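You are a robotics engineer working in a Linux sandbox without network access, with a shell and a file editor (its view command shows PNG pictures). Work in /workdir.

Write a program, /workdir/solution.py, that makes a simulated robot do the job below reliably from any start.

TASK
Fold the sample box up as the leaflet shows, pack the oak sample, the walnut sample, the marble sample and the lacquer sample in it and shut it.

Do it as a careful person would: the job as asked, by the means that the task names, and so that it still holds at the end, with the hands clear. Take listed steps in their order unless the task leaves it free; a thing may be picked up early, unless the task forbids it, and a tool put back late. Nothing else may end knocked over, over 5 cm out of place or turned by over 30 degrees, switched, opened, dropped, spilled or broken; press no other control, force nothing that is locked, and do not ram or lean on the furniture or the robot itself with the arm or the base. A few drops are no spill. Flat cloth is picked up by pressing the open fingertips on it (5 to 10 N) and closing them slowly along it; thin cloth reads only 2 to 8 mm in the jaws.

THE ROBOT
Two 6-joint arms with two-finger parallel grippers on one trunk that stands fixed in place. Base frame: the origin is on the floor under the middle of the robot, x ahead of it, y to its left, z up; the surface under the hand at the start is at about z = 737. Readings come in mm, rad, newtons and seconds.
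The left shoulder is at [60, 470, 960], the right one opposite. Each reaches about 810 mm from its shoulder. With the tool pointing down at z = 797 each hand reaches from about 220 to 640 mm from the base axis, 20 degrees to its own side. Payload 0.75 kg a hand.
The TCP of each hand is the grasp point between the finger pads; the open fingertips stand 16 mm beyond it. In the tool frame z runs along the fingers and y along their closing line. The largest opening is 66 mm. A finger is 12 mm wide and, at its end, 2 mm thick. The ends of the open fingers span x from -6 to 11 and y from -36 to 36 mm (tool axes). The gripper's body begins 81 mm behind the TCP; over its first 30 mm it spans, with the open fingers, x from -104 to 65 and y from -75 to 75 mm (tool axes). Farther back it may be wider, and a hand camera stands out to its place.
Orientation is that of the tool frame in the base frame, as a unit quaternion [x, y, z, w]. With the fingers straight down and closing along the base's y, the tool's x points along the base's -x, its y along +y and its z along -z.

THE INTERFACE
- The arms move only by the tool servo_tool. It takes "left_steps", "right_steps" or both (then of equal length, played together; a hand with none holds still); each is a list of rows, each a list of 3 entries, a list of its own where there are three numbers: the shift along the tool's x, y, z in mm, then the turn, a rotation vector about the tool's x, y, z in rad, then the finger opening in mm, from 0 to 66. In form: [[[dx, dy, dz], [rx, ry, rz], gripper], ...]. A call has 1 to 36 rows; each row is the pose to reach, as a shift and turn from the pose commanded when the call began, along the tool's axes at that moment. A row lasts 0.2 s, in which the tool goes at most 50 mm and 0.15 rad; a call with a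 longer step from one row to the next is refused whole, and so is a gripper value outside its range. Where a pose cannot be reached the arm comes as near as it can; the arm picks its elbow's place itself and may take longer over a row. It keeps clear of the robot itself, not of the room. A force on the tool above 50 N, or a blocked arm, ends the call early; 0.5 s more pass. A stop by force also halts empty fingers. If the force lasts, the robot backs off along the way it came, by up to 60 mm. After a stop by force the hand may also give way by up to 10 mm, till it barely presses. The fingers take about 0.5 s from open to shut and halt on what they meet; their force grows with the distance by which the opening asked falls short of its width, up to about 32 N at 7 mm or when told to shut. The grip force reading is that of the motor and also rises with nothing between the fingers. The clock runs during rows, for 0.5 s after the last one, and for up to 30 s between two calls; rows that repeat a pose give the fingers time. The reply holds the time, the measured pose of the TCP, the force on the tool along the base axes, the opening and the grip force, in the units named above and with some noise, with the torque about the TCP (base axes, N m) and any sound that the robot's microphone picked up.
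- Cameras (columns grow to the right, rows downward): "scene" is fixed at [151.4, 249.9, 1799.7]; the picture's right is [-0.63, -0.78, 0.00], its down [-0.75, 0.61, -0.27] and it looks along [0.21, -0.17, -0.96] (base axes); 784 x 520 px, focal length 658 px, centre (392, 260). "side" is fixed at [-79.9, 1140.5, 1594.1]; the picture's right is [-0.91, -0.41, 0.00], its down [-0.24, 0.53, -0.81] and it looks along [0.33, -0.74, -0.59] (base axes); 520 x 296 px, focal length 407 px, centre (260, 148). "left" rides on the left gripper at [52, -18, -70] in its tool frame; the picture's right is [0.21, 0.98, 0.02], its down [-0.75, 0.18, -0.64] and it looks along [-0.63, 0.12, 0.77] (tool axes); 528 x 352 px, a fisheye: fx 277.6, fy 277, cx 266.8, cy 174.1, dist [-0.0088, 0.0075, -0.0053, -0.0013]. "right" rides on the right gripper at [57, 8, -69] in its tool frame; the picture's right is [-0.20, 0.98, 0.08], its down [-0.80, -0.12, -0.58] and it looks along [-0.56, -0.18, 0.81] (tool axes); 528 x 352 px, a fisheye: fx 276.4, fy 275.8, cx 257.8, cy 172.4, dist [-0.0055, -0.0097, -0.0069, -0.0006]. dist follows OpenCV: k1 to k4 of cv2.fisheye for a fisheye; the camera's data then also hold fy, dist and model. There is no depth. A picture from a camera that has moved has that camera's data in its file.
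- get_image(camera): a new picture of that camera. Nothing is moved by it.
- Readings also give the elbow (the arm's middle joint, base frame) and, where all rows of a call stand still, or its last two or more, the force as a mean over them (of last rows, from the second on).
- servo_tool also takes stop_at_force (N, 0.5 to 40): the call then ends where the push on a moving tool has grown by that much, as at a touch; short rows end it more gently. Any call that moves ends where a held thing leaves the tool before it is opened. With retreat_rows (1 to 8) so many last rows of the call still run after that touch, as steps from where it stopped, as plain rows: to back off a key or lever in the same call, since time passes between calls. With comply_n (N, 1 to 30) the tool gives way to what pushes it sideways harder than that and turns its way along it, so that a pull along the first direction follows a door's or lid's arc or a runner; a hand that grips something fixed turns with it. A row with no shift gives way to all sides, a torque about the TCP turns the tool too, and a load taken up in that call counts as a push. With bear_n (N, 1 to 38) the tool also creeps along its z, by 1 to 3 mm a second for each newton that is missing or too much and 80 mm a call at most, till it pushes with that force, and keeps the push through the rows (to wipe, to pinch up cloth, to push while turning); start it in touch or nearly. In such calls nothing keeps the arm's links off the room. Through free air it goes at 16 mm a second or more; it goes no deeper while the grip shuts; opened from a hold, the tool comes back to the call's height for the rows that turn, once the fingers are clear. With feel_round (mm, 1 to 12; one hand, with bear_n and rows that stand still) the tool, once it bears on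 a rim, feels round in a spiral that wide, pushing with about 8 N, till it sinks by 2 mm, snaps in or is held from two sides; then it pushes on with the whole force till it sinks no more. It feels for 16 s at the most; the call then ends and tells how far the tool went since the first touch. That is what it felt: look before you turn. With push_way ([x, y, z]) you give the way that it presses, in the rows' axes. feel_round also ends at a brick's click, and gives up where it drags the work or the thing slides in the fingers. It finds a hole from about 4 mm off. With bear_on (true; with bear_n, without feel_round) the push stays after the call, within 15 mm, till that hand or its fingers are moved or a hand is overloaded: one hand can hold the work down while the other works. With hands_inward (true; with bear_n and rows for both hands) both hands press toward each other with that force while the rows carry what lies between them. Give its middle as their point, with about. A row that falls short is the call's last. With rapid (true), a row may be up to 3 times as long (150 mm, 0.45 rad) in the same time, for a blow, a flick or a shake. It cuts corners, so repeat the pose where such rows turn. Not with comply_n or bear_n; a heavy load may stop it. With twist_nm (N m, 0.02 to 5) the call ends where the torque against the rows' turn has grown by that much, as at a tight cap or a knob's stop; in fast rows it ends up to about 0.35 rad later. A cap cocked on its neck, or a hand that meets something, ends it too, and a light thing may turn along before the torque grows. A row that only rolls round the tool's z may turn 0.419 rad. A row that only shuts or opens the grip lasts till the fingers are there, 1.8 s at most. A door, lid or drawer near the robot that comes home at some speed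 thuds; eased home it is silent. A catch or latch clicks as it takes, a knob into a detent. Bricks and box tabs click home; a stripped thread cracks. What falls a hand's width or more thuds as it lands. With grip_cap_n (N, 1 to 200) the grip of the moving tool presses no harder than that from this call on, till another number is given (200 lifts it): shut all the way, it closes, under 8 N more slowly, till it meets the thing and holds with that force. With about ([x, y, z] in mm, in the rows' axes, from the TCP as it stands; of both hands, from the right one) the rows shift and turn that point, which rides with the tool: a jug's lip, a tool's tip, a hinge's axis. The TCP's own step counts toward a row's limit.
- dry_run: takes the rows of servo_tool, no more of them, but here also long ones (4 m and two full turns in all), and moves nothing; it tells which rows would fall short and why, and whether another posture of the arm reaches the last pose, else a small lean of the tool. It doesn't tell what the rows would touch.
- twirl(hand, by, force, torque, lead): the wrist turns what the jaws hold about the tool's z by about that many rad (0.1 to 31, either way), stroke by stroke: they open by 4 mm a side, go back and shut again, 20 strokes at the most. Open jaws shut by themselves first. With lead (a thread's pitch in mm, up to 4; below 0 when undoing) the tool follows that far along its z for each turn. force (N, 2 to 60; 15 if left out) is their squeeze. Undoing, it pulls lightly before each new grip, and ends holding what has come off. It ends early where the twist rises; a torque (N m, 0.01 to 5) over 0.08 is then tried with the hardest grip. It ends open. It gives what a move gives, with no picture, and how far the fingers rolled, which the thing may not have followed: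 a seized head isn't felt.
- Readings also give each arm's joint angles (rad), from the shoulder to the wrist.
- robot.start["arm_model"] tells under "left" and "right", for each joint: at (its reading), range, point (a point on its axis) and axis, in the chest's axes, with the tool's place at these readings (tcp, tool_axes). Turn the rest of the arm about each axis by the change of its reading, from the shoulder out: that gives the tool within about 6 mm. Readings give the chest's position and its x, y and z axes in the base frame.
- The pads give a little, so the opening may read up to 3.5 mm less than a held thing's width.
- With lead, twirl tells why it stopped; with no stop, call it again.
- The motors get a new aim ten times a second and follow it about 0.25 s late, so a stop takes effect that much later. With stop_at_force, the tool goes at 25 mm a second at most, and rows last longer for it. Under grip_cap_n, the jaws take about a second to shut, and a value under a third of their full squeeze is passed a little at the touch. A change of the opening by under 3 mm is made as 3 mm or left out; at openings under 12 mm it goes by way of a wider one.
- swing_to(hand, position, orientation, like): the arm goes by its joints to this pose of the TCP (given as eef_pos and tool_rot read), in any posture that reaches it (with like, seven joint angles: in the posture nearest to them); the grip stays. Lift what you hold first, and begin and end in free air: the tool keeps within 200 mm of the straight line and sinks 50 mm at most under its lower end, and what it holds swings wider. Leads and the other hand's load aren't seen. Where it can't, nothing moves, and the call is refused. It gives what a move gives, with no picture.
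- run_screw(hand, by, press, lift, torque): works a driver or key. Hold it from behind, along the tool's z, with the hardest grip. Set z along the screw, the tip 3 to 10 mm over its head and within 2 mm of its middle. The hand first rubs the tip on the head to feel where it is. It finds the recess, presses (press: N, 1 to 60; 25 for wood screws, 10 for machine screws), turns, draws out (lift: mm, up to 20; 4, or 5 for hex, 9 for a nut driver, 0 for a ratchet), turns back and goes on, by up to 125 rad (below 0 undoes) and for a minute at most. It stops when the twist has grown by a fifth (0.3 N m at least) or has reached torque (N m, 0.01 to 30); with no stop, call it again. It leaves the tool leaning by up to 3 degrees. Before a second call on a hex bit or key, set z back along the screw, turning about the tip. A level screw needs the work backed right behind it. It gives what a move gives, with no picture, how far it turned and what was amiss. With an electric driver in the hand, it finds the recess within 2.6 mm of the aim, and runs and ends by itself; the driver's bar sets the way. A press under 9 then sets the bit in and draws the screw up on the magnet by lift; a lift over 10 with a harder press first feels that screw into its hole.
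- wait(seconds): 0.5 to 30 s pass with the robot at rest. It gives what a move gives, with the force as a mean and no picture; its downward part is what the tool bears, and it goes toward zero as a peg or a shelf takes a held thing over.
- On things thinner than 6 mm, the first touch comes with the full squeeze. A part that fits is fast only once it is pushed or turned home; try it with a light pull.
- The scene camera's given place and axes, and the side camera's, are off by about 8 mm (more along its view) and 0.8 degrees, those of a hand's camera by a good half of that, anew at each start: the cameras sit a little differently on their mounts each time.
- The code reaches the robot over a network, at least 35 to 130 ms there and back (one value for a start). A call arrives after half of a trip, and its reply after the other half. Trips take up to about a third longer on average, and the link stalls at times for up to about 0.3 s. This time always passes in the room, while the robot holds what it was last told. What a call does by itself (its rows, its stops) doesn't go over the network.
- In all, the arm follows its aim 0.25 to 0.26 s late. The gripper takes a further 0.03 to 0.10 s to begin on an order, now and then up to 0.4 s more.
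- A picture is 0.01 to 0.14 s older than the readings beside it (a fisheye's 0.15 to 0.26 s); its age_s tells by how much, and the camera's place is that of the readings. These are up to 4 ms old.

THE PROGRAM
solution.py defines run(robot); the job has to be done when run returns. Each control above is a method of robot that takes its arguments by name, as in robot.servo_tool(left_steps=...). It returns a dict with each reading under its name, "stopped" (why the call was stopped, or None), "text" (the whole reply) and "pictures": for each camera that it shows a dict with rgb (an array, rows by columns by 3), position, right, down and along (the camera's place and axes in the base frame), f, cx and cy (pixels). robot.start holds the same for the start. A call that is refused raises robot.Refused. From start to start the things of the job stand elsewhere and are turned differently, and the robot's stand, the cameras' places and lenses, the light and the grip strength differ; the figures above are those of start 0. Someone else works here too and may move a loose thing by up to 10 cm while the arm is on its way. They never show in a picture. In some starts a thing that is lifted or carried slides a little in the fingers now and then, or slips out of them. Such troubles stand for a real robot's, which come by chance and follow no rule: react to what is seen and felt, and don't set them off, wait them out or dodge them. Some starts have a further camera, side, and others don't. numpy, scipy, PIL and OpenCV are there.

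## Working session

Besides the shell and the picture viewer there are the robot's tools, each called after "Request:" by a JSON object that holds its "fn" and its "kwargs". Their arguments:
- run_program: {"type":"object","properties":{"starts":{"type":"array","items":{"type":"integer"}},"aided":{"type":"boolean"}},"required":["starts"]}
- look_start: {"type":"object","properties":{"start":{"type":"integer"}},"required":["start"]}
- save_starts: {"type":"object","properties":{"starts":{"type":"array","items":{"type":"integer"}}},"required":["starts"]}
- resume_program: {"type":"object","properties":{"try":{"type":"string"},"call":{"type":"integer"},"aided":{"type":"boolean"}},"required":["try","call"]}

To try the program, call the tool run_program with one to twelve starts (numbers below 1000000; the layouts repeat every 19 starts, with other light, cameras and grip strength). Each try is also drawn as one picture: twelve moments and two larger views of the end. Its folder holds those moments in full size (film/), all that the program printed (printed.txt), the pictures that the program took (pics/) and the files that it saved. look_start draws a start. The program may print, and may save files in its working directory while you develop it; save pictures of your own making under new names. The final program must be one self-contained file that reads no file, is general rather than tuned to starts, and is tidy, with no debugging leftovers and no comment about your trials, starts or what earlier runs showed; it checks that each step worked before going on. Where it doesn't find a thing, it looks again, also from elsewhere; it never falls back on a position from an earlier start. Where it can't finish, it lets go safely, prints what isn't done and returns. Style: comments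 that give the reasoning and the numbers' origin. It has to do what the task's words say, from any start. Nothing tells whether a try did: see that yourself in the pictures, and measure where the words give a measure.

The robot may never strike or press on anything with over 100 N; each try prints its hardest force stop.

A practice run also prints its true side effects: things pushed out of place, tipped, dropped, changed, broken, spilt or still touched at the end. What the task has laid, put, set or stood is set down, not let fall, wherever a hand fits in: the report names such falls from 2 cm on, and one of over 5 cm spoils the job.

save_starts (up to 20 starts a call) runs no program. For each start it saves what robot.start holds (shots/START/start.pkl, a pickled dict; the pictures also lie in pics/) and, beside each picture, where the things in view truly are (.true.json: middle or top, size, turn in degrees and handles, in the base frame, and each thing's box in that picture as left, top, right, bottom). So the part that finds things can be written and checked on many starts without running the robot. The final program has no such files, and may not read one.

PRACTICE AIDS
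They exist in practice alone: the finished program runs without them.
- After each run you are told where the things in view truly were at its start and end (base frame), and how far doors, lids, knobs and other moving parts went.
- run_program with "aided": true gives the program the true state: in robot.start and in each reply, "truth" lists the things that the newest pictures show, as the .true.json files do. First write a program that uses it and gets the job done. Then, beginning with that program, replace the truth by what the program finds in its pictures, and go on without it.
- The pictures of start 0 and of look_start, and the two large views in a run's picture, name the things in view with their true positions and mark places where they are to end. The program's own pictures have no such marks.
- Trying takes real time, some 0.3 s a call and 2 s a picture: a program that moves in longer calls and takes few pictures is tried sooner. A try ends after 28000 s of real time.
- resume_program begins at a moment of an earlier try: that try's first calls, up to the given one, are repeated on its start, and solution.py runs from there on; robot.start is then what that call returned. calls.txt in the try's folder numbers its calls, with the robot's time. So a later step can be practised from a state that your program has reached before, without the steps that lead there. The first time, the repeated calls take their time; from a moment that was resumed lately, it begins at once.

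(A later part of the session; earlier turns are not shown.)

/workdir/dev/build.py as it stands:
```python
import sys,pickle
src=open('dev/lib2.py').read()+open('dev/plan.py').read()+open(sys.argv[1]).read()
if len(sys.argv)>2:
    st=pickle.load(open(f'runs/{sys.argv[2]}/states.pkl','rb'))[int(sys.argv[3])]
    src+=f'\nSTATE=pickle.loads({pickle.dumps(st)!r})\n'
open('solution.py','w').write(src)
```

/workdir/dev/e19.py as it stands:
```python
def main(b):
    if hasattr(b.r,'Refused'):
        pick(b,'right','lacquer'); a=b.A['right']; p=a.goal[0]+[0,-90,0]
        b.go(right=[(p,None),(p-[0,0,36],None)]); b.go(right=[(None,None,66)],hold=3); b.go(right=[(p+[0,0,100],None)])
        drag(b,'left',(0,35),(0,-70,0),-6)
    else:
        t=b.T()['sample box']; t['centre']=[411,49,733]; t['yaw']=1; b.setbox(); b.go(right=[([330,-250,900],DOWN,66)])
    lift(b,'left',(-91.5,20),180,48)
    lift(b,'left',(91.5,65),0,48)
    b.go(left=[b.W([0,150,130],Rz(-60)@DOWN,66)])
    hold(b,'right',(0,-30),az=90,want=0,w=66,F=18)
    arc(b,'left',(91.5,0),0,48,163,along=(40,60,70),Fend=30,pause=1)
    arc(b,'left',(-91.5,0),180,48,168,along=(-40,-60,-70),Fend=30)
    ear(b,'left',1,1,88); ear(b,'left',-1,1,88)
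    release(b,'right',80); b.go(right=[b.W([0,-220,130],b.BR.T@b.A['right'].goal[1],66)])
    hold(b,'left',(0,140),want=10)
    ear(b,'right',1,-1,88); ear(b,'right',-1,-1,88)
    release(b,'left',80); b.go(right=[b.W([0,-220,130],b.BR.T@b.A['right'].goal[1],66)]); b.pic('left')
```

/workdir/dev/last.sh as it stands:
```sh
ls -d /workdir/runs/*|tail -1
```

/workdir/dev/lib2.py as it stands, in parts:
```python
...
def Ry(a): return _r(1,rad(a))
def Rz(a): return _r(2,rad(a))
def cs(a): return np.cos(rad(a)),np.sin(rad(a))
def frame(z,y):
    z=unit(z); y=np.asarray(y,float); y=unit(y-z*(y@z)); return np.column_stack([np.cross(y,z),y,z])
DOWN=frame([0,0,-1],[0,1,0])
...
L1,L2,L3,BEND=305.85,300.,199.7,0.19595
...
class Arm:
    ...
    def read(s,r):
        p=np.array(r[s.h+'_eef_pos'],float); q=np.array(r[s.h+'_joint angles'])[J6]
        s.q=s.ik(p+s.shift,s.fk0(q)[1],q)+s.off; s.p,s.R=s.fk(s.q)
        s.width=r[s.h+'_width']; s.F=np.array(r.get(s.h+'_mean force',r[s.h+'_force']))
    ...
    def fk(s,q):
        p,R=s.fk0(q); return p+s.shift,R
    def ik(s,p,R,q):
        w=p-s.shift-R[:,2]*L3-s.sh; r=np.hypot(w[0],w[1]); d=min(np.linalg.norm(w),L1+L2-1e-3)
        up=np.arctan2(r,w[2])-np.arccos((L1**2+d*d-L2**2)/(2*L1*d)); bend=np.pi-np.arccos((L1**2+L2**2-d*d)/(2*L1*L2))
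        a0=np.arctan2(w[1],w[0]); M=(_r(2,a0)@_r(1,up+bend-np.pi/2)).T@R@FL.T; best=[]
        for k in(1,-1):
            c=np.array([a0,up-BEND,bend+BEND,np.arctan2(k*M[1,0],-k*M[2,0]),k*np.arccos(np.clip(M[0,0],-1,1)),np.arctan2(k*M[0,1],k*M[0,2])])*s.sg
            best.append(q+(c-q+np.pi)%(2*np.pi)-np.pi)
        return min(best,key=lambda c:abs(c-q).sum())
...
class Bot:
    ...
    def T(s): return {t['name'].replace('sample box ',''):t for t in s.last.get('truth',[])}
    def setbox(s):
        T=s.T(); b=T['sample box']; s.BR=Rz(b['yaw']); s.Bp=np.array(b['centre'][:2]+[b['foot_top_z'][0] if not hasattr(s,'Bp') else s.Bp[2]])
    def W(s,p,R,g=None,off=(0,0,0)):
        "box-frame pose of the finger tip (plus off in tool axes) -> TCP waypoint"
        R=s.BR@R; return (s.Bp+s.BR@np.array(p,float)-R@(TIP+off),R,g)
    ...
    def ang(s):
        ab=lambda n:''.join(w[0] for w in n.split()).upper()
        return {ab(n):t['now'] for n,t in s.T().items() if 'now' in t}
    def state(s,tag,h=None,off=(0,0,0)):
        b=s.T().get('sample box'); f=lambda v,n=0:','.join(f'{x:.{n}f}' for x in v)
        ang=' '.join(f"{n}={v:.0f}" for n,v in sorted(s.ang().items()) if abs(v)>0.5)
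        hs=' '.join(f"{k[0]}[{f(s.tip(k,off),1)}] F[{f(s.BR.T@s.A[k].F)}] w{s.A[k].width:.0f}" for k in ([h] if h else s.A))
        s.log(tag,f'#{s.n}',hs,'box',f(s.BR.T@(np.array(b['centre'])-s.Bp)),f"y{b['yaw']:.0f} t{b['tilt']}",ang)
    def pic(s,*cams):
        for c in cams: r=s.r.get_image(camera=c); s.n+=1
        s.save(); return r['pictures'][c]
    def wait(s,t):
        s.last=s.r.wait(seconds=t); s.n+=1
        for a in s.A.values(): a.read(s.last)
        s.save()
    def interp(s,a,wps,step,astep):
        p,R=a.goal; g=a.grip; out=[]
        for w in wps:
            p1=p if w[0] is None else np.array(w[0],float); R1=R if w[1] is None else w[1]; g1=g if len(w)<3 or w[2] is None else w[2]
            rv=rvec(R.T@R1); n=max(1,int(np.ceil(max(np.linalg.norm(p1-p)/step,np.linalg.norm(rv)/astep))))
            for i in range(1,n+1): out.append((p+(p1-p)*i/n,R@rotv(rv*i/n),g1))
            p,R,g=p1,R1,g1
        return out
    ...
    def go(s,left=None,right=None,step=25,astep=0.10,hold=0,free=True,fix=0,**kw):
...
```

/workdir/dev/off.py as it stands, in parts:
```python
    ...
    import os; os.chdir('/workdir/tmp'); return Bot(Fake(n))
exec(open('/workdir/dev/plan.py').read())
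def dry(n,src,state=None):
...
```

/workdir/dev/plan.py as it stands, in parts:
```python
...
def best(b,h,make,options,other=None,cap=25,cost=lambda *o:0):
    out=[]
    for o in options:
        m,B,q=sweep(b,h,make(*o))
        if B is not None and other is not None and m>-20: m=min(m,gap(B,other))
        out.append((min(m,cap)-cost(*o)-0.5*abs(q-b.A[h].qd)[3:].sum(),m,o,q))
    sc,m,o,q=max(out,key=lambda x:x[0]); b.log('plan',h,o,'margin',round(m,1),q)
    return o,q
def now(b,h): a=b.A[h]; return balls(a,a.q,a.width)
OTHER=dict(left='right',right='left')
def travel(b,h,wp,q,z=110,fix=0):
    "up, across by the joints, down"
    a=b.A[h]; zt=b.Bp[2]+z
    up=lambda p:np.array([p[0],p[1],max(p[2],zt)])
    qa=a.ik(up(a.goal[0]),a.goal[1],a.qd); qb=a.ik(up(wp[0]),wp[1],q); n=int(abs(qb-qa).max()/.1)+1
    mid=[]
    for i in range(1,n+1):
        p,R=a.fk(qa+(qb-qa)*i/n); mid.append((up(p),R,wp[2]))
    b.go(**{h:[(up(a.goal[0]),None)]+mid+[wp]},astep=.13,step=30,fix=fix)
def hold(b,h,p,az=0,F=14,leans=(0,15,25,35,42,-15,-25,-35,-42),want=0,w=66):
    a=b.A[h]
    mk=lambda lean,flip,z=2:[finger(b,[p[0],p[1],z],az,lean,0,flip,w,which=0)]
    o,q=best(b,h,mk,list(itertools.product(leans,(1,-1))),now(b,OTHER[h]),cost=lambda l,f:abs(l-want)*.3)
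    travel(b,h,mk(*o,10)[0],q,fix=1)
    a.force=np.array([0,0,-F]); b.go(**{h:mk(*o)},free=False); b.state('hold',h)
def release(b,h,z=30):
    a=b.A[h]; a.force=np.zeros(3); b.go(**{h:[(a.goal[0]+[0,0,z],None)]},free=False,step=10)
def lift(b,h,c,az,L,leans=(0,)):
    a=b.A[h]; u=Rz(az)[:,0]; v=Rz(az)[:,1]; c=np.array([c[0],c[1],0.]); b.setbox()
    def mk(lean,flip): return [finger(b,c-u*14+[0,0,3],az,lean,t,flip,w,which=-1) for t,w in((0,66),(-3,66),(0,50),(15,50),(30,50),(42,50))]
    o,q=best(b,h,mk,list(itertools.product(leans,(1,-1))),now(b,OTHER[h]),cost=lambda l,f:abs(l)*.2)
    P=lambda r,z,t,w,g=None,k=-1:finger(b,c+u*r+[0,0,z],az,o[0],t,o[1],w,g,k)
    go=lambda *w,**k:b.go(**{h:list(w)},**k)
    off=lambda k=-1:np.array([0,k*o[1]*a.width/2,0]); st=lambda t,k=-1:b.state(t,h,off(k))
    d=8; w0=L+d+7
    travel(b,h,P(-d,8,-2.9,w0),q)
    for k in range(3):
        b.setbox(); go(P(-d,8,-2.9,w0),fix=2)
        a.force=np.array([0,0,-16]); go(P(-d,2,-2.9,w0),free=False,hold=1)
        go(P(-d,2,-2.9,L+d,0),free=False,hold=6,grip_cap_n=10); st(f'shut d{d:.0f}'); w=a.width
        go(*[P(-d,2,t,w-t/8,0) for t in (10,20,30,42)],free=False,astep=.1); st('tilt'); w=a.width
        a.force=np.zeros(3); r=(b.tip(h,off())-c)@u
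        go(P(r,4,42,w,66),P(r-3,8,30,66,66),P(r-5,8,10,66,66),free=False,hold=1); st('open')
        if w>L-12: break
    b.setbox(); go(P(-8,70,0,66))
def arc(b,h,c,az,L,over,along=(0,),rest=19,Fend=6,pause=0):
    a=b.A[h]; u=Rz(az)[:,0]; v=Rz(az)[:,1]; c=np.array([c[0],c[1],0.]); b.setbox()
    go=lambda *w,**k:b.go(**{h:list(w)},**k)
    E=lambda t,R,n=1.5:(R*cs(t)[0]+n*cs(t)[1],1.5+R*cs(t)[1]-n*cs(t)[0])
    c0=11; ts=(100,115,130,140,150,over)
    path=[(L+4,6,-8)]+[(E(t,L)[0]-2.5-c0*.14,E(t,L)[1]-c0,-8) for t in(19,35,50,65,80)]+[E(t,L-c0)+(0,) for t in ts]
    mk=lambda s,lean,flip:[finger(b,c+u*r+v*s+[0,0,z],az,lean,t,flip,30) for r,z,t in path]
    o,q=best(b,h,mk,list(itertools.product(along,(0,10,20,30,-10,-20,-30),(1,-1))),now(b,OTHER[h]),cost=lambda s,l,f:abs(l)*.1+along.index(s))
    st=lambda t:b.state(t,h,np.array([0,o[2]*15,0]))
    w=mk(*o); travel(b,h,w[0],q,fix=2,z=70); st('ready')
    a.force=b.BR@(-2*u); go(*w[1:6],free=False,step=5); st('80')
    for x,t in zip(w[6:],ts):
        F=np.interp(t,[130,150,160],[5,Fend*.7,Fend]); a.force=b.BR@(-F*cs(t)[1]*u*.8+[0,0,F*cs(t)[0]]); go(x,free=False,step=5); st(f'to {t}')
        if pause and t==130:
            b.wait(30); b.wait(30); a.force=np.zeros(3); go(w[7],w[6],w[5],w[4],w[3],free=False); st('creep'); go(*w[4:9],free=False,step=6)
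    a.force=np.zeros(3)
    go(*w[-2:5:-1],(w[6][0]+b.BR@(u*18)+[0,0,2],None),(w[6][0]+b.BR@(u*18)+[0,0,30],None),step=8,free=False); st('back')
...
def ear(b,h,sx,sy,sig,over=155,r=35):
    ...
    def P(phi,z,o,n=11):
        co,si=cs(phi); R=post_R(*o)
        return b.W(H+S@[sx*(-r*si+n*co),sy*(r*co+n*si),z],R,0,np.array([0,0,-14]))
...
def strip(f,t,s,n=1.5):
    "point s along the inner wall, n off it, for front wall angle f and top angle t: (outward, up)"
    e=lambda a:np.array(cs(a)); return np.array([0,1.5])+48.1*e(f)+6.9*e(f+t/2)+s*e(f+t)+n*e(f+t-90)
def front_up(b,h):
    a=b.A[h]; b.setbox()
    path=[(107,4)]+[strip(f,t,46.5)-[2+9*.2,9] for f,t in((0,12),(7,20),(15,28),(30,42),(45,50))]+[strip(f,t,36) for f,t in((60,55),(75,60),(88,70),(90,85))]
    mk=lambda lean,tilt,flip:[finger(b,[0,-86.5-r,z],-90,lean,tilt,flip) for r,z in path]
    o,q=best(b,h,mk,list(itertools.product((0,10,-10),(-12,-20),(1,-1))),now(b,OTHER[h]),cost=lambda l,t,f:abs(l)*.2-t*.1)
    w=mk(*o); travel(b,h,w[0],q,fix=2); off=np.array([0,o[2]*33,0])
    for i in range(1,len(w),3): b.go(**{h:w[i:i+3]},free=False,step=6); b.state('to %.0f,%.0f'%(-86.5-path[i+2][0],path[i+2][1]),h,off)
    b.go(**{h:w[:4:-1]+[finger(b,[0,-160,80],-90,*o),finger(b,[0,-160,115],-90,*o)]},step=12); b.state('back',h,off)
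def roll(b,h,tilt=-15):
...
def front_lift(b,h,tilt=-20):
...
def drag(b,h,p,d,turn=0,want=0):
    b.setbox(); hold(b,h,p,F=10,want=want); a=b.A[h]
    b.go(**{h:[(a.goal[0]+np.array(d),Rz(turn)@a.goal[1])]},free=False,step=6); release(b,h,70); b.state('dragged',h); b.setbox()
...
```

Request:
{"fn": "run_program", "kwargs": {"starts": [4], "aided": true}}

```text
start 4: the program ran to its end; ended at 41 s after 22 calls; force stops 0; side effects: none; picture: runs/027_start4/film.png
truly, at the start (base frame, mm): sample box middle [411.0, 119.0, 733.0], turned 6.0 degrees; oak sample middle [558.0, -128.0, 740.0], turned 19.0 degrees; sample box inside top [411.0, 120.0, 734.0], turned 6.0 degrees; walnut sample middle [422.0, -217.0, 740.0], turned -43.0 degrees; marble sample middle [517.0, -280.0, 740.0], turned -156.0 degrees; lacquer sample middle [331.0, -157.0, 740.0], turned 121.0 degrees; sample box left front ear middle [309.0, -6.0, 733.0], turned to -0.0 degrees (shut 90.0, open 0.0); sample box left side middle [296.0, 105.0, 733.0], turned to 0.0 degrees (shut 90.0, open 0.0); sample box front wall middle [424.0, 8.0, 733.0], turned to -0.0 degrees (shut 90.0, open 0.0); sample box wall top middle [427.0, -19.0, 733.0], turned to -0.0 degrees (shut 90.0, open 0.0); sample box inner wall middle [430.0, -45.0, 733.0], turned to 0.0 degrees (shut 90.0, open 0.0); sample box left back ear middle [284.0, 215.0, 733.0], turned to 0.0 degrees (shut 90.0, open 0.0); sample box back wall middle [399.0, 229.0, 733.0], turned to -0.0 degrees (shut 90.0, open 0.0); sample box right front ear middle [539.0, 20.0, 733.0], turned to -0.0 degrees (shut 90.0, open 0.0); sample box right side middle [526.0, 132.0, 733.0], turned to 0.0 degrees (shut 90.0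, open 0.0); sample box left lid wing middle [281.0, 325.0, 733.0], turned to 0.0 degrees (shut 90.0, open 0.0)
truly, at the end (base frame, mm): sample box middle [419.0, 46.0, 733.0], turned 1.0 degrees; oak sample middle [558.0, -128.0, 740.0], turned 19.0 degrees; sample box inside top [419.0, 47.0, 734.0], turned 1.0 degrees; walnut sample middle [422.0, -217.0, 740.0], turned -43.0 degrees; marble sample middle [517.0, -280.0, 740.0], turned -156.0 degrees; lacquer sample middle [328.0, -248.0, 740.0], turned 121.0 degrees; sample box left side middle [305.0, 43.0, 741.0], turned to 19.6 degrees (shut 90.0, open 0.0); sample box left back ear middle [303.0, 153.0, 741.0], turned to 0.0 degrees (shut 90.0, open 0.0); sample box left front ear middle [308.0, -70.0, 741.0], turned to 0.0 degrees (shut 90.0, open 0.0); sample box back wall middle [417.0, 156.0, 733.0], turned to -0.0 degrees (shut 90.0, open 0.0); sample box front wall middle [422.0, -65.0, 733.0], turned to 0.3 degrees (shut 90.0, open 0.0); sample box wall top middle [423.0, -92.0, 733.0], turned to -0.0 degrees (shut 90.0, open 0.0); sample box left lid wing middle [309.0, 262.0, 733.0], turned to 0.0 degrees (shut 90.0, open 0.0); sample box inner wall middle [424.0, -119.0, 733.0], turned to -0.0 degrees (shut 90.0, open 0.0); sample box lid middle [414.0, 262.0, 733.0], turned to 0.0 degrees (shut 90.0, open 0.0); sample box right side middle [535.0, 49.0, 733.0], turned to 0.0 degrees (shut 90.0, open 0.0)
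truly, parts that move: sample box left front ear turns from 90 (shut) to 0 (open) degrees: -0 at the start, -0 to -0 on the way, 0 at the end; sample box left side turns from 90 (shut) to 0 (open) degrees: 0 at the start, 0 to 49 on the way, 19.6 at the end; sample box front wall turns from 90 (shut) to 0 (open) degrees: -0 at the start, -0 to 0.3 on the way, 0.3 at the end; sample box wall top turns from 90 (shut) to 0 (open) degrees: -0 at the start, -0 to -0 on the way, -0 at the end; sample box inner wall turns from 90 (shut) to 0 (open) degrees: 0 at the start, 0 to 0 on the way, -0 at the end; sample box left back ear turns from 90 (shut) to 0 (open) degrees: 0 at the start, 0 to 0 on the way, 0 at the end; sample box back wall turns from 90 (shut) to 0 (open) degrees: -0 at the start, -0 to -0 on the way, -0 at the end; sample box right front ear turns from 90 (shut) to 0 (open) degrees: -0 at the start, -0 to -0 on the way, 0 at the end
```

```bash
cd /workdir && grep -v ^plan $(dev/last.sh)/log.txt
```

```text
picked #4 r[-107.9,-265.3,3.5] F[-6,-6,3] w46 box 0,0,2 y6 t0 
hold #11 l[0.3,36.8,2.3] F[-0,2,16] w66 box 1,-1,2 y6 t0 
dragged #13 l[-7.9,-36.4,71.5] F[1,-0,-6] w66 box -7,-69,2 y1 t0 
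shut d8 #19 l[-86.3,23.4,1.6] F[-5,8,17] w53 box -0,-1,2 y1 t0 
tilt #20 l[-83.5,19.5,2.7] F[-11,12,20] w50 box 3,-4,2 y1 t0 LS=49
open #21 l[-78.6,19.3,8.9] F[7,-10,-5] w66 box 8,-4,2 y1 t0 LS=20
UNREACHABLE left [533.617 113.011 782.591] [ 0.635  1.192  0.49   0.034  1.48  -0.926]
```

```bash
cd /workdir && python - <<'E'
s=open('dev/plan.py').read()
i=s.index('def travel('); j=s.index('def hold(')
s=s[:i]+'''def within(a,p,R):
    "p, drawn toward the shoulder if the wrist would be out of reach"
    w=p-R[:,2]*L3-a.sh; r=np.hypot(*w[:2]); top=np.sqrt(592**2-w[2]**2)-max(w[2],0)*.2
    return p-np.r_[w[:2],0]*max(0,1-top/r)
def travel(b,h,wp,q,z=110,fix=0):
    "up, across by the joints, down"
    a=b.A[h]; zt=b.Bp[2]+z
    up=lambda p,R:within(a,np.array([p[0],p[1],max(p[2],zt)]),R)
    qa=a.ik(up(*a.goal),a.goal[1],a.qd); qb=a.ik(up(*wp[:2]),wp[1],q); n=int(abs(qb-qa).max()/.1)+1
    mid=[]
    for i in range(1,n+1):
        p,R=a.fk(qa+(qb-qa)*i/n); mid.append((up(p,R),R,wp[2]))
    b.go(**{h:[(up(*a.goal),None)]+mid+[wp]},astep=.13,step=30,fix=fix)
'''+s[j:]
s=s.replace("b.setbox(); go(P(-8,70,0,66))","b.setbox(); go(P(-8,40,10,66))")
open('dev/plan.py','w').write(s)
s=open('dev/e19.py').read()
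s=s.replace("(0,-70,0),-6","(-22,-65,0),-6").replace("[411,49,733]","[389,54,733]")
open('dev/e19.py','w').write(s)
E
python dev/off.py 4 dev/e19.py 2>&1 | grep -E '^(plan|UNR|calls|.*Error)'; python dev/build.py dev/e19.py
```

```text
plan left (0, 1) margin 9.9 [1.07  0.676 1.654 0.    0.812 2.658]
plan left (0, 1) margin 26.3 [ 0.672  0.998  0.992  0.     1.152 -0.882]
plan right (15, 1) margin 25.3 [ 1.054  1.045  0.922 -0.259  1.054  1.152]
plan left (70, 30, 1) margin 29.2 [ 0.462  0.959  1.158  0.641  0.987 -1.406]
plan left (-60, -20, -1) margin -17.4 [ 1.043  0.456  2.166  0.345  0.157 -0.866]
plan left (np.float64(90.0), 30, -45) margin 26.3 [ 0.452  0.808  1.372  0.655  0.822 -0.737]
plan left (np.float64(90.0), 20, 0) margin 8.6 [0.918 0.358 2.212 0.634 0.35  0.361]
plan left (15, -1) margin 48.0 [0.605 0.566 1.918 0.42  0.542 1.844]
plan right (np.float64(-134.6300756664392), 20, 0) margin 36.4 [0.751 0.99  0.948 0.026 0.856 0.72 ]
plan right (np.float64(-119.53817307815062), 0, 45) margin 25.1 [1.132 0.673 1.533 0.    0.935 0.329]
calls 79
```

Request:
{"fn": "run_program", "kwargs": {"starts": [4], "aided": true}}

```text
start 4: the program ran to its end; ended at 178 s after 58 calls; force stops 0; side effects: sample box is still touched; picture: runs/028_start4/film.png
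truly, at the start (base frame, mm): sample box middle [411.0, 119.0, 733.0], turned 6.0 degrees; oak sample middle [558.0, -128.0, 740.0], turned 19.0 degrees; sample box inside top [411.0, 120.0, 734.0], turned 6.0 degrees; walnut sample middle [422.0, -217.0, 740.0], turned -43.0 degrees; marble sample middle [517.0, -280.0, 740.0], turned -156.0 degrees; lacquer sample middle [331.0, -157.0, 740.0], turned 121.0 degrees; sample box left front ear middle [309.0, -6.0, 733.0], turned to -0.0 degrees (shut 90.0, open 0.0); sample box left side middle [296.0, 105.0, 733.0], turned to 0.0 degrees (shut 90.0, open 0.0); sample box front wall middle [424.0, 8.0, 733.0], turned to -0.0 degrees (shut 90.0, open 0.0); sample box wall top middle [427.0, -19.0, 733.0], turned to -0.0 degrees (shut 90.0, open 0.0); sample box inner wall middle [430.0, -45.0, 733.0], turned to 0.0 degrees (shut 90.0, open 0.0); sample box left back ear middle [284.0, 215.0, 733.0], turned to 0.0 degrees (shut 90.0, open 0.0); sample box back wall middle [399.0, 229.0, 733.0], turned to -0.0 degrees (shut 90.0, open 0.0); sample box right front ear middle [539.0, 20.0, 733.0], turned to -0.0 degrees (shut 90.0, open 0.0); sample box right side middle [526.0, 132.0, 733.0], turned to 0.0 degrees (shut 90.0, open 0.0); sample box left lid wing middle [281.0, 325.0, 733.0], turned to 0.0 degrees (shut 90.0, open 0.0)
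truly, at the end (base frame, mm): sample box middle [364.0, 56.0, 733.0], turned 2.0 degrees; oak sample middle [558.0, -128.0, 740.0], turned 19.0 degrees; sample box inside top [364.0, 58.0, 734.0], turned 2.0 degrees; walnut sample middle [422.0, -217.0, 740.0], turned -43.0 degrees; marble sample middle [517.0, -280.0, 740.0], turned -156.0 degrees; lacquer sample middle [327.0, -249.0, 740.0], turned 121.0 degrees; sample box front wall middle [368.0, -54.0, 733.0], turned to 0.1 degrees (shut 90.0, open 0.0); sample box left back ear middle [247.0, 163.0, 741.0], turned to 0.1 degrees (shut 90.0, open 0.0); sample box left side middle [250.0, 53.0, 741.0], turned to 20.4 degrees (shut 90.0, open 0.0); sample box right side middle [457.0, 59.0, 757.0], turned to 88.2 degrees (shut 90.0, open 0.0); sample box wall top middle [368.0, -82.0, 733.0], turned to -0.0 degrees (shut 90.0, open 0.0); sample box back wall middle [361.0, 167.0, 733.0], turned to 0.0 degrees (shut 90.0, open 0.0); sample box right front ear middle [474.0, -49.0, 756.0], turned to -29.2 degrees (shut 90.0, open 0.0); sample box inner wall middle [369.0, -109.0, 733.0], turned to -0.0 degrees (shut 90.0, open 0.0); sample box left front ear middle [254.0, -59.0, 741.0], turned to 0.0 degrees (shut 90.0, open 0.0); sample box right back ear middle [466.0, 167.0, 756.0], turned to -26.9 degrees (shut 90.0, open 0.0)
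truly, parts that move: sample box left front ear turns from 90 (shut) to 0 (open) degrees: -0 at the start, -0 to -0 on the way, 0 at the end; sample box left side turns from 90 (shut) to 0 (open) degrees: 0 at the start, 0 to 50.3 on the way, 20.4 at the end; sample box front wall turns from 90 (shut) to 0 (open) degrees: -0 at the start, -0 to 0.1 on the way, 0.1 at the end; sample box wall top turns from 90 (shut) to 0 (open) degrees: -0 at the start, -0 to -0 on the way, -0 at the end; sample box inner wall turns from 90 (shut) to 0 (open) degrees: 0 at the start, 0 to 0 on the way, -0 at the end; sample box left back ear turns from 90 (shut) to 0 (open) degrees: 0 at the start, 0 to 0.1 on the way, 0.1 at the end; sample box back wall turns from 90 (shut) to 0 (open) degrees: -0 at the start, -0 to 0.1 on the way, 0 at the end; sample box right front ear turns from 90 (shut) to 0 (open) degrees: -0 at the start, -58.9 to -0 on the way, -29.2 at the end
```

```bash
cd /workdir && grep -v ^plan $(dev/last.sh)/log.txt
```

```text
picked #4 r[-108.0,-265.7,3.5] F[-6,-6,3] w46 box 0,0,2 y6 t0 
hold #11 l[1.2,35.6,2.3] F[-6,8,17] w66 box 1,-1,2 y6 t0 
dragged #13 l[-30.5,-28.2,69.4] F[1,-0,-6] w66 box -31,-61,2 y1 t0 
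shut d8 #18 l[-84.4,21.8,1.6] F[-7,10,18] w54 box -0,-1,2 y1 t0 
tilt #19 l[-82.2,18.5,2.8] F[-12,11,19] w50 box 3,-4,2 y1 t0 LS=50
open #20 l[-75.6,18.3,9.3] F[7,-10,-5] w66 box 10,-5,2 y1 t0 LS=20
shut d8 #28 l[84.9,66.5,2.2] F[16,-11,4] w53 box 0,0,2 y1 t0 
tilt #29 l[83.3,66.9,4.7] F[2,-2,1] w32 box -5,0,2 y1 t0 LS=20 RS=15
open #30 l[77.9,63.7,9.1] F[-10,9,3] w66 box -14,-1,2 y1 t0 RS=15
shut d8 #35 l[87.8,66.7,2.3] F[9,-6,5] w48 box 1,1,2 y1 t0 RS=15
tilt #36 l[85.6,68.6,3.5] F[-2,3,21] w42 box -5,2,2 y2 t0 LS=20 RS=60
open #37 l[81.5,63.8,8.4] F[-7,6,2] w66 box -10,1,2 y1 t0 RS=27
hold #42 r[3.9,-30.8,5.0] F[0,-1,21] w66 box 0,0,2 y1 t0 LS=20 RS=27
ready #45 l[146.8,66.2,10.9] F[-9,7,5] w30 box 0,0,2 y1 t0 LS=20 RS=17
80 #46 l[98.6,62.8,42.1] F[15,-6,-3] w31 box 0,0,2 y1 t0 LS=20 RS=82
to 100 #47 l[84.2,62.9,41.7] F[12,-4,-2] w31 box 0,0,2 y1 t0 LS=20 RS=102
to 115 #48 l[75.3,62.9,38.9] F[12,-4,-1] w30 box 0,0,2 y1 t0 LS=20 RS=117
to 130 #49 l[65.9,63.1,32.7] F[12,-6,-3] w30 box 0,0,2 y1 t0 LS=20 RS=134
creep #52 l[116.0,60.5,26.4] F[-11,5,3] w30 box 0,1,2 y1 t0 LS=20 RBE=-1 RFE=-1 RS=80
to 140 #54 l[64.5,66.5,28.3] F[19,-6,-1] w32 box -1,1,2 y1 t0 LS=20 RBE=-6 RFE=-6 RS=138
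to 150 #55 l[61.5,66.9,24.3] F[13,0,18] w32 box -1,1,2 y1 t0 LS=20 RBE=-25 RFE=-25 RS=146
to 163 #56 l[58.6,66.7,19.7] F[10,-0,25] w32 box -1,1,2 y2 t0 LS=20 RBE=-56 RFE=-59 RS=156
back #57 l[100.3,62.2,67.7] F[-0,-0,-6] w30 box -1,1,2 y1 t0 LS=20 RBE=-27 RFE=-29 RS=88
!! 58 left hand out of reach, approached as far as the arm can: row 11 (row 11: the arm would meet the robot's body; short by 9.0 mm and 0.0 rad)
!! 58 the right forearm leant on something, up to 27 N
!! 58 stops so far: 1
!! 58 stopped in row 11 (right hand): the arm was blocked (forearm on the other arm); the commanded pose is now the measured one
```

```bash
cd /workdir && python - <<'E'
s=open('dev/plan.py').read()
s=s.replace("az,lean,t,flip,30) for r,z,t in path]","az,lean,t,flip,60) for r,z,t in path]").replace("np.array([0,o[2]*15,0])","np.array([0,o[2]*30,0])")
s=s.replace("""            b.wait(30); b.wait(30); a.force=np.zeros(3); go(w[7],w[6],w[5],w[4],w[3],free=False); st('creep'); go(*w[4:9],free=False,step=6)
""","""            for T in pause:
                F=a.force; b.wait(T); a.force=np.zeros(3); go(w[7],w[6],w[5],w[4],w[3],free=False); st(f'creep {T}'); a.force=F; go(*w[4:9],free=False,step=6); st('again')
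""")
open('dev/plan.py','w').write(s)
E
cat > dev/e20.py <<'E'
def main(b):
    release(b,'right',80); b.go(right=[b.W([0,-220,130],b.BR.T@b.A['right'].goal[1],66)])
    if hasattr(b.r,'Refused'):
        drag(b,'left',(0,35),(60,0,0),0)
    else:
        t=b.T()['sample box']; t['centre']=[424,56,733]; t['yaw']=1; b.setbox()
    b.go(left=[b.W([0,150,130],Rz(-60)@DOWN,66)])
    hold(b,'right',(10,-55),want=-35,w=56,F=18)
    arc(b,'left',(-91.5,0),180,48,155,along=(-20,-40),Fend=24,pause=(3,7,20))
    ear(b,'left',1,1,88); ear(b,'left',-1,1,88)
    release(b,'right',80); b.go(right=[b.W([0,-220,130],b.BR.T@b.A['right'].goal[1],66)])
    hold(b,'left',(0,140),want=10)
    ear(b,'right',1,-1,88); ear(b,'right',-1,-1,88)
    release(b,'left',80); b.go(right=[b.W([0,-220,130],b.BR.T@b.A['right'].goal[1],66)]); b.pic('left')
    hold(b,'left',(0,35),want=25,w=56)
    front_lift(b,'right')
    front_up(b,'right')
    roll(b,'right')
E
python - <<'E'
s=open('/workdir/dev/plan.py').read()
s=s.replace("return np.array([0,1.5])+48.1*e(f)+6.9*e(f+t/2)","return np.array([0,1.5])+48.1*e(f)+6.9*e(f+np.interp(t,[0,28,108,180],[0,14,95,90]))")
s=s.replace("((60,55),(75,60),(88,70),(90,85))","((60,50),(75,45),(85,40),(90,45))")
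open('/workdir/dev/plan.py','w').write(s)
E
python dev/off.py 4 dev/e20.py 028_start4 57 2>&1 | grep -E '^(plan|UNR|calls|.*Error)'; python dev/build.py dev/e20.py 028_start4 57
```

```text
plan right (-35, 1) margin 48.0 [0.751 0.924 1.289 0.785 0.647 1.73 ]
plan left (-20, -20, -1) margin 23.2 [ 0.98   0.561  1.923  0.259  0.299 -0.832]
plan left (np.float64(143.0381615942611), 10, -90) margin 27.1 [ 0.574  0.917  1.06   0.011  0.99  -0.985]
plan left (np.float64(128.17885551092027), 0, -90) margin 41.6 [ 0.948  0.484  1.9    0.     0.757 -0.605]
plan left (15, 1) margin 48.0 [ 0.554  0.625  1.792  0.386  0.616 -1.304]
plan right (np.float64(-136.78324608363505), 30, -45) margin 35.1 [0.715 0.996 0.988 0.048 0.635 1.451]
plan right (np.float64(-122.8256004759327), 0, -45) margin 48.0 [1.07  0.722 1.436 0.    0.983 1.838]
plan left (25, 1) margin 48.0 [ 0.68   0.747  1.589  0.608  0.603 -1.345]
plan right (0, -1) margin 46.9 [0.643 0.699 1.612 0.461 0.674 0.285]
plan right (0, -20, -1) margin -32.4 [0.666 0.718 1.571 0.445 0.686 0.325]
plan right (0, -1) margin -0.7 [0.657 0.599 1.578 0.286 0.827 0.459]
calls 124
```

```bash
cd /workdir && sed -i 's/want=0,w=66):/want=0,w=66,flips=(1,-1)):/; s/o,q=best(b,h,mk,list(itertools.product(leans,(1,-1))),now(b,OTHER\[h\]),cost=lambda l,f:abs(l-want)/o,q=best(b,h,mk,list(itertools.product(leans,flips)),now(b,OTHER[h]),cost=lambda l,f:abs(l-want)/' dev/plan.py && sed -i "s/hold(b,'left',(0,35),want=25,w=56)/hold(b,'left',(0,30),want=25,w=56,flips=(-1,))/" dev/e20.py && python dev/off.py 4 dev/e20.py 028_start4 57 2>&1 | grep -E '^(plan|UNR|calls|.*Error)' | tail -5; python dev/build.py dev/e20.py 028_start4 57
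```

```text
plan left (25, -1) margin 48.0 [0.688 0.755 1.572 0.599 0.607 1.814]
plan right (0, -1) margin 46.9 [0.643 0.699 1.612 0.461 0.674 0.285]
plan right (0, -20, -1) margin -22.8 [0.666 0.718 1.571 0.445 0.686 0.325]
plan right (0, -1) margin 14.4 [0.657 0.599 1.578 0.286 0.827 0.459]
calls 124
```

Request:
{"fn": "resume_program", "kwargs": {"try": "028_start4", "call": 57, "aided": true}}

```text
start 4: the program ran to its end; ended at 390 s after 81 calls; force stops 0; side effects: sample box is still touched; picture: runs/029_start4/film.png
truly, at the start (base frame, mm): sample box middle [411.0, 119.0, 733.0], turned 6.0 degrees; oak sample middle [558.0, -128.0, 740.0], turned 19.0 degrees; sample box inside top [411.0, 120.0, 734.0], turned 6.0 degrees; walnut sample middle [422.0, -217.0, 740.0], turned -43.0 degrees; marble sample middle [517.0, -280.0, 740.0], turned -156.0 degrees; lacquer sample middle [331.0, -157.0, 740.0], turned 121.0 degrees; sample box left front ear middle [309.0, -6.0, 733.0], turned to -0.0 degrees (shut 90.0, open 0.0); sample box left side middle [296.0, 105.0, 733.0], turned to 0.0 degrees (shut 90.0, open 0.0); sample box front wall middle [424.0, 8.0, 733.0], turned to -0.0 degrees (shut 90.0, open 0.0); sample box wall top middle [427.0, -19.0, 733.0], turned to -0.0 degrees (shut 90.0, open 0.0); sample box inner wall middle [430.0, -45.0, 733.0], turned to 0.0 degrees (shut 90.0, open 0.0); sample box left back ear middle [284.0, 215.0, 733.0], turned to 0.0 degrees (shut 90.0, open 0.0); sample box back wall middle [399.0, 229.0, 733.0], turned to -0.0 degrees (shut 90.0, open 0.0); sample box right front ear middle [539.0, 20.0, 733.0], turned to -0.0 degrees (shut 90.0, open 0.0); sample box right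 side middle [526.0, 132.0, 733.0], turned to 0.0 degrees (shut 90.0, open 0.0); sample box left lid wing middle [281.0, 325.0, 733.0], turned to 0.0 degrees (shut 90.0, open 0.0)
truly, at the end (base frame, mm): sample box middle [452.0, 47.0, 733.0], turned 3.0 degrees; oak sample middle [577.0, -136.0, 740.0], turned -1.0 degrees; sample box inside top [452.0, 48.0, 734.0], turned 3.0 degrees; walnut sample middle [422.0, -217.0, 740.0], turned -43.0 degrees; marble sample middle [517.0, -280.0, 740.0], turned -156.0 degrees; lacquer sample middle [327.0, -249.0, 740.0], turned 121.0 degrees; sample box front wall middle [457.0, -64.0, 733.0], turned to 0.7 degrees (shut 90.0, open 0.0); sample box wall top middle [459.0, -91.0, 733.0], turned to -0.5 degrees (shut 90.0, open 0.0); sample box back wall middle [447.0, 157.0, 733.0], turned to 0.0 degrees (shut 90.0, open 0.0); sample box left side middle [351.0, 42.0, 755.0], turned to 65.8 degrees (shut 90.0, open 0.0); sample box inner wall middle [460.0, -118.0, 736.0], turned to 7.3 degrees (shut 90.0, open 0.0); sample box left front ear middle [358.0, -70.0, 755.0], turned to 3.9 degrees (shut 90.0, open 0.0); sample box right side middle [545.0, 51.0, 757.0], turned to 87.2 degrees (shut 90.0, open 0.0); sample box right front ear middle [551.0, -61.0, 757.0], turned to -1.6 degrees (shut 90.0, open 0.0); sample box left back ear middle [345.0, 152.0, 754.0], turned to -2.1 degrees (shut 90.0, open 0.0); sample box right back ear middle [540.0, 161.0, 757.0], turned to -0.6 degrees (shut 90.0, open 0.0)
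truly, parts that move: sample box left front ear turns from 90 (shut) to 0 (open) degrees: -0 at the start, -27.9 to 4.4 on the way, 3.9 at the end; sample box left side turns from 90 (shut) to 0 (open) degrees: 0 at the start, 0 to 147.1 on the way, 65.8 at the end; sample box front wall turns from 90 (shut) to 0 (open) degrees: -0 at the start, -0 to 1.3 on the way, 0.7 at the end; sample box wall top turns from 90 (shut) to 0 (open) degrees: -0 at the start, -1.3 to 1.1 on the way, -0.5 at the end; sample box inner wall turns from 90 (shut) to 0 (open) degrees: 0 at the start, 0 to 7.3 on the way, 7.3 at the end; sample box left back ear turns from 90 (shut) to 0 (open) degrees: 0 at the start, -27.9 to 2.1 on the way, -2.1 at the end; sample box back wall turns from 90 (shut) to 0 (open) degrees: -0 at the start, -5.5 to 0.1 on the way, 0 at the end; sample box right front ear turns from 90 (shut) to 0 (open) degrees: -0 at the start, -58.9 to -0 on the way, -1.6 at the end
```

```bash
cd /workdir && grep -v ^plan $(dev/last.sh)/log.txt | sed -E '22,$s/ [LR]BE=[0-9]+//g; s/ F\[[^]]*\]//; s/ t0 / /'
```

```text
hold #62 l[-0.4,33.9,2.0] w66 box 0,0,2 y1 LS=20 RBE=-27 RFE=-29 RS=88
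dragged #64 l[60.2,34.5,70.5] w66 box 56,-4,2 y3 LS=20 RBE=-27 RFE=-29 RS=88
hold #68 r[9.3,-51.4,3.8] w56 box 0,0,2 y3 LS=20 RBE=-27 RFE=-29 RS=88
ready #70 l[-143.5,14.6,8.8] w60 box 0,0,2 y3 LS=20 RBE=-27 RFE=-29 RS=88
80 #71 l[-100.7,13.7,38.2] w61 box 5,-0,2 y2 LS=72 RBE=-27 RFE=-29 RS=88
to 100 #72 l[-86.6,13.1,40.8] w61 box 5,-0,2 y2 LS=92 RBE=-27 RFE=-29 RS=88
to 115 #73 l[-75.0,12.7,39.4] w61 box 5,-0,2 y2 LS=109 RBE=-27 RFE=-29 RS=88
to 130 #74 l[-66.0,12.9,34.9] w60 box 5,-0,2 y2 LS=125 RBE=-27 RFE=-29 RS=88
creep 3 #76 l[-118.4,14.3,26.8] w60 box 5,-0,2 y2 LS=71 RBE=-27 RFE=-29 RS=88
again #77 l[-67.6,14.5,32.5] w60 box 5,-0,2 y2 LS=125 RBE=-27 RFE=-29 RS=88
creep 7 #79 l[-119.7,15.4,25.3] w60 box 5,-0,2 y2 LS=74 RBE=-27 RFE=-29 RS=88
again #80 l[-67.0,15.3,32.0] w60 box 5,-0,2 y2 LS=126 RBE=-27 RFE=-29 RS=88
creep 20 #82 l[-119.6,14.7,26.8] w60 box 5,-0,2 y2 LS=75 RBE=-27 RFE=-29 RS=88
again #83 l[-67.2,14.0,32.9] w60 box 5,-0,2 y2 LS=124 RBE=-27 RFE=-29 RS=88
to 140 #84 l[-61.3,14.0,28.3] w61 box 5,-0,2 y2 LBE=-2 LFE=-2 LS=136 RBE=-27 RFE=-29 RS=88
to 150 #85 l[-57.8,14.1,25.0] w62 box 5,-0,2 y2 LBE=-16 LFE=-16 LS=143 RBE=-27 RFE=-29 RS=88
to 155 #86 l[-56.6,13.8,23.1] w61 box 5,-0,2 y2 LBE=-28 LFE=-28 LS=147 RBE=-27 RFE=-29 RS=88
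back #87 l[-105.6,12.6,69.9] w60 box 5,-0,2 y2 LBE=-14 LFE=-14 LS=83 RBE=-27 RFE=-29 RS=88
ear #90 l[88.3,78.7,42.0] w1 box 6,-4,3 y0 t1 BW=-6 FW=1 LFE=-14 LS=83 RBE=17 RFE=-29 RS=112
free #91 l[76.9,112.6,73.1] w0 box 5,-4,2 y1 FW=1 LFE=-14 LS=83 RFE=-29 RS=88
ear #94 l[-69.1,56.8,33.6] w0 box 11,-8,2 y-1 FW=1 LFE=-14 LS=112 RFE=-29 RS=88
free #95 l[-75.0,112.9,71.8] w0 box 10,-4,2 y-2 FW=1 LFE=-14 LS=83 RFE=-29 RS=88
hold #100 l[-1.1,137.0,4.6] w66 box 1,-0,2 y-2 LS=83 RS=88
ear #103 r[74.0,-51.2,37.1] w0 box 2,1,2 y-1 IW=1 RBE=-1 RFE=-2 RS=88
free #104 r[80.9,-109.7,76.0] w0 box 2,1,2 y-1 IW=1 RBE=-1 RFE=-2 RS=88
ear #107 r[-69.6,-58.1,35.2] w0 box 17,12,2 y2 LBE=-2 LFE=3 LS=103 RBE=-1 WT=1
free #108 r[-74.9,-112.2,73.6] w0 box 17,7,2 y3 LBE=-2 LFE=4 LS=83 RBE=-1 WT=1
hold #114 l[-1.0,25.5,2.8] w57 box 11,3,2 y3 IW=1 LBE=-2 LFE=4 LS=83 RBE=-1 RFE=-2 RS=87 WT=1
down #118 r[0.4,-193.9,0.1] w40 box 0,0,2 y3 IW=1 LBE=-2 LFE=4 LS=83 RBE=-1 RFE=-2 RS=87 WT=1
edge #119 r[0.5,-192.5,0.4] w42 box 0,0,2 y3 IW=1 LBE=-2 LFE=4 LS=83 RBE=-1 RFE=-2 RS=87 WT=1
up #120 r[-1.4,-154.0,64.7] w40 box 0,0,2 y3 IW=7 LBE=-2 LFE=4 LS=66 RBE=-1 RFE=-2 RS=87 WT=-1
back #121 r[-0.4,-199.5,60.2] w40 box 0,0,2 y3 IW=7 LBE=-2 LFE=4 LS=66 RBE=-1 RFE=-2 RS=87 WT=-1
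to -170,39 #125 r[1.2,-171.0,40.9] w66 box 0,0,2 y3 FW=1 IW=7 LBE=-2 LFE=4 LS=66 RBE=-1 RFE=-2 RS=87
to -99,84 #126 r[0.3,-97.9,85.7] w66 box 0,0,2 y3 FW=1 IW=7 LBE=-2 LFE=4 LS=66 RBE=-1 RFE=-2 RS=87
to -59,82 #127 r[0.8,-58.8,84.4] w66 box 0,0,2 y3 FW=1 IW=7 LBE=-2 LFE=4 LS=66 RBE=-1 RFE=-2 RS=87
back #128 r[0.9,-160.3,116.3] w66 box 0,0,2 y3 FW=1 IW=7 LBE=-2 LFE=4 LS=66 RBE=-1 RFE=-2 RS=87
to -144,67,50 #130 r[-5.1,-145.1,66.8] w50 box 0,0,2 y3 FW=1 IW=7 LBE=-2 LFE=4 LS=66 RBE=-1 RFE=-2 RS=87
to -119,81,50 #131 r[-5.3,-118.5,83.0] w50 box 0,0,2 y3 FW=1 IW=7 LBE=-2 LFE=4 LS=66 RBE=-1 RFE=-2 RS=87
to -86,83,50 #132 r[-6.2,-85.9,83.6] w50 box 0,0,2 y3 FW=1 IW=7 LBE=-2 LFE=4 LS=66 RBE=-1 RFE=-2 RS=87
to -58,70,50 #133 r[-7.3,-57.6,71.1] w50 box 0,0,2 y3 FW=1 IW=7 LBE=-2 LFE=4 LS=66 RBE=-1 RFE=-2 RS=87
to -48,53,50 #134 r[-7.3,-49.0,53.8] w50 box 0,0,2 y3 FW=1 IW=7 LBE=-2 LFE=4 LS=66 RBE=-1 RFE=-2 RS=87
to -50,43,40 #136 r[-6.9,-49.9,44.0] w40 box 0,0,2 y3 FW=1 IW=7 LBE=-2 LFE=4 LS=66 RBE=-1 RFE=-2 RS=87
to -53,35,37 #137 r[-6.8,-52.4,36.9] w37 box 0,0,2 y3 FW=1 IW=7 LBE=-2 LFE=4 LS=66 RBE=-1 RFE=-2 RS=87
UNREACHABLE right [452.769 -27.491 777.599] [0.752 1.201 0.499 0.269 1.502 0.66 ]
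```

```bash
cd /workdir
cat >> dev/plan.py <<'E'
def ear(b,h,sx,sy,sig,over=140,r=35,phi0=0):
    a=b.A[h]; b.setbox(); H=np.array([91.5*sx,83*sy,1.5])
    d=b.BR.T@(a.sh-b.Bp)-H; home=np.degrees(np.arctan2(d[1],d[0]))
    def P(phi,s,o,g=9,ahead=18,z=46):
        co,si=cs(phi); R=Rz(home)@Ry(o[0])@Rz(-home)@Rz(sx*sy*(phi+ahead))@frame([0,0,-1],[o[1],0,0])
        return b.W(H+Ry(sx*(90-s))@[-sx*r*si,sy*r*co,46]+[0,0,z-46],R,g,np.array([0,0,-13]))
    mk=lambda *o:[P(p,sig,o) for p in(-30,10,40,70,100,over)]
    o,q=best(b,h,mk,list(itertools.product((0,8,15,22,30),(1,-1))),now(b,OTHER[h]),cost=lambda l,f:l*.7,cap=15)
    go=lambda *w,**k:b.go(**{h:list(w)},**k)
    travel(b,h,P(phi0,sig,o,36,0),q,z=90,fix=1)
    go(P(phi0,sig,o,9,0),hold=4,grip_cap_n=200); b.state('in',h)
    go(P(-3,69,o,9,0),P(0,69,o),P(12,69,o),free=False,step=5); b.state('start',h)
    go(P(25,74,o),*[P(p,sig,o) for p in np.linspace(40,over,7)],free=False,step=7); b.state('ear',h)
    b.wait(12)
    go(*[P(p,sig,o,9,18*(p>90)) for p in(125,110,95,82)],P(82,sig,o,25,0),P(82,sig,o,25,0),P(82,sig,o,25,0,85),step=8); b.state('free',h)
E
cat > dev/e21.py <<'E'
def main(b):
    ear(b,'left',1,1,87,phi0=-27); ear(b,'left',-1,1,83,phi0=-14)
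    release(b,'right',80); b.go(right=[b.W([0,-220,130],b.BR.T@b.A['right'].goal[1],66)])
    if hasattr(b.r,'Refused'): drag(b,'left',(0,140),(-35,-10,0),0)
    else:
        t=b.T()['sample box']; t['centre']=[392,42,733]; t['yaw']=1; b.setbox()
    hold(b,'left',(0,140),want=10)
    ear(b,'right',1,-1,87,phi0=-29); ear(b,'right',-1,-1,83,phi0=-14)
    release(b,'left',80); b.go(right=[b.W([0,-220,130],b.BR.T@b.A['right'].goal[1],66)]); b.pic('left')
    if min(b.ang().get(n,90) for n in('LFE','RFE'))<60 and hasattr(b.r,'Refused'): return
    hold(b,'left',(0,30),want=25,w=50,flips=(-1,))
    front_lift(b,'right')
    front_up(b,'right')
    roll(b,'right')
E
python dev/off.py 4 dev/e21.py 029_start4 87 2>&1 | grep -E '^(plan|UNR|calls|.*Error)'; python dev/build.py dev/e21.py 029_start4 87
```

```text
plan left (0, 1) margin 48.0 [ 0.465  0.747  1.382  0.     1.013 -1.211]
plan left (0, -1) margin 39.0 [0.837 0.347 2.165 0.    0.63  2.722]
plan left (15, -1) margin 48.0 [0.625 0.585 1.877 0.403 0.557 1.883]
plan right (8, -1) margin 22.4 [ 0.729  1.003  0.881  0.01   1.118 -1.073]
plan right (0, 1) margin 33.6 [1.065 0.615 1.648 0.    0.879 2.827]
plan left (25, -1) margin 48.0 [0.757 0.72  1.647 0.621 0.546 1.846]
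plan right (0, -1) margin 46.5 [0.661 0.62  1.776 0.512 0.592 0.237]
plan right (0, -20, -1) margin -22.8 [0.686 0.637 1.739 0.494 0.602 0.281]
plan right (0, -1) margin 14.4 [0.676 0.51  1.744 0.305 0.749 0.449]
calls 143
```

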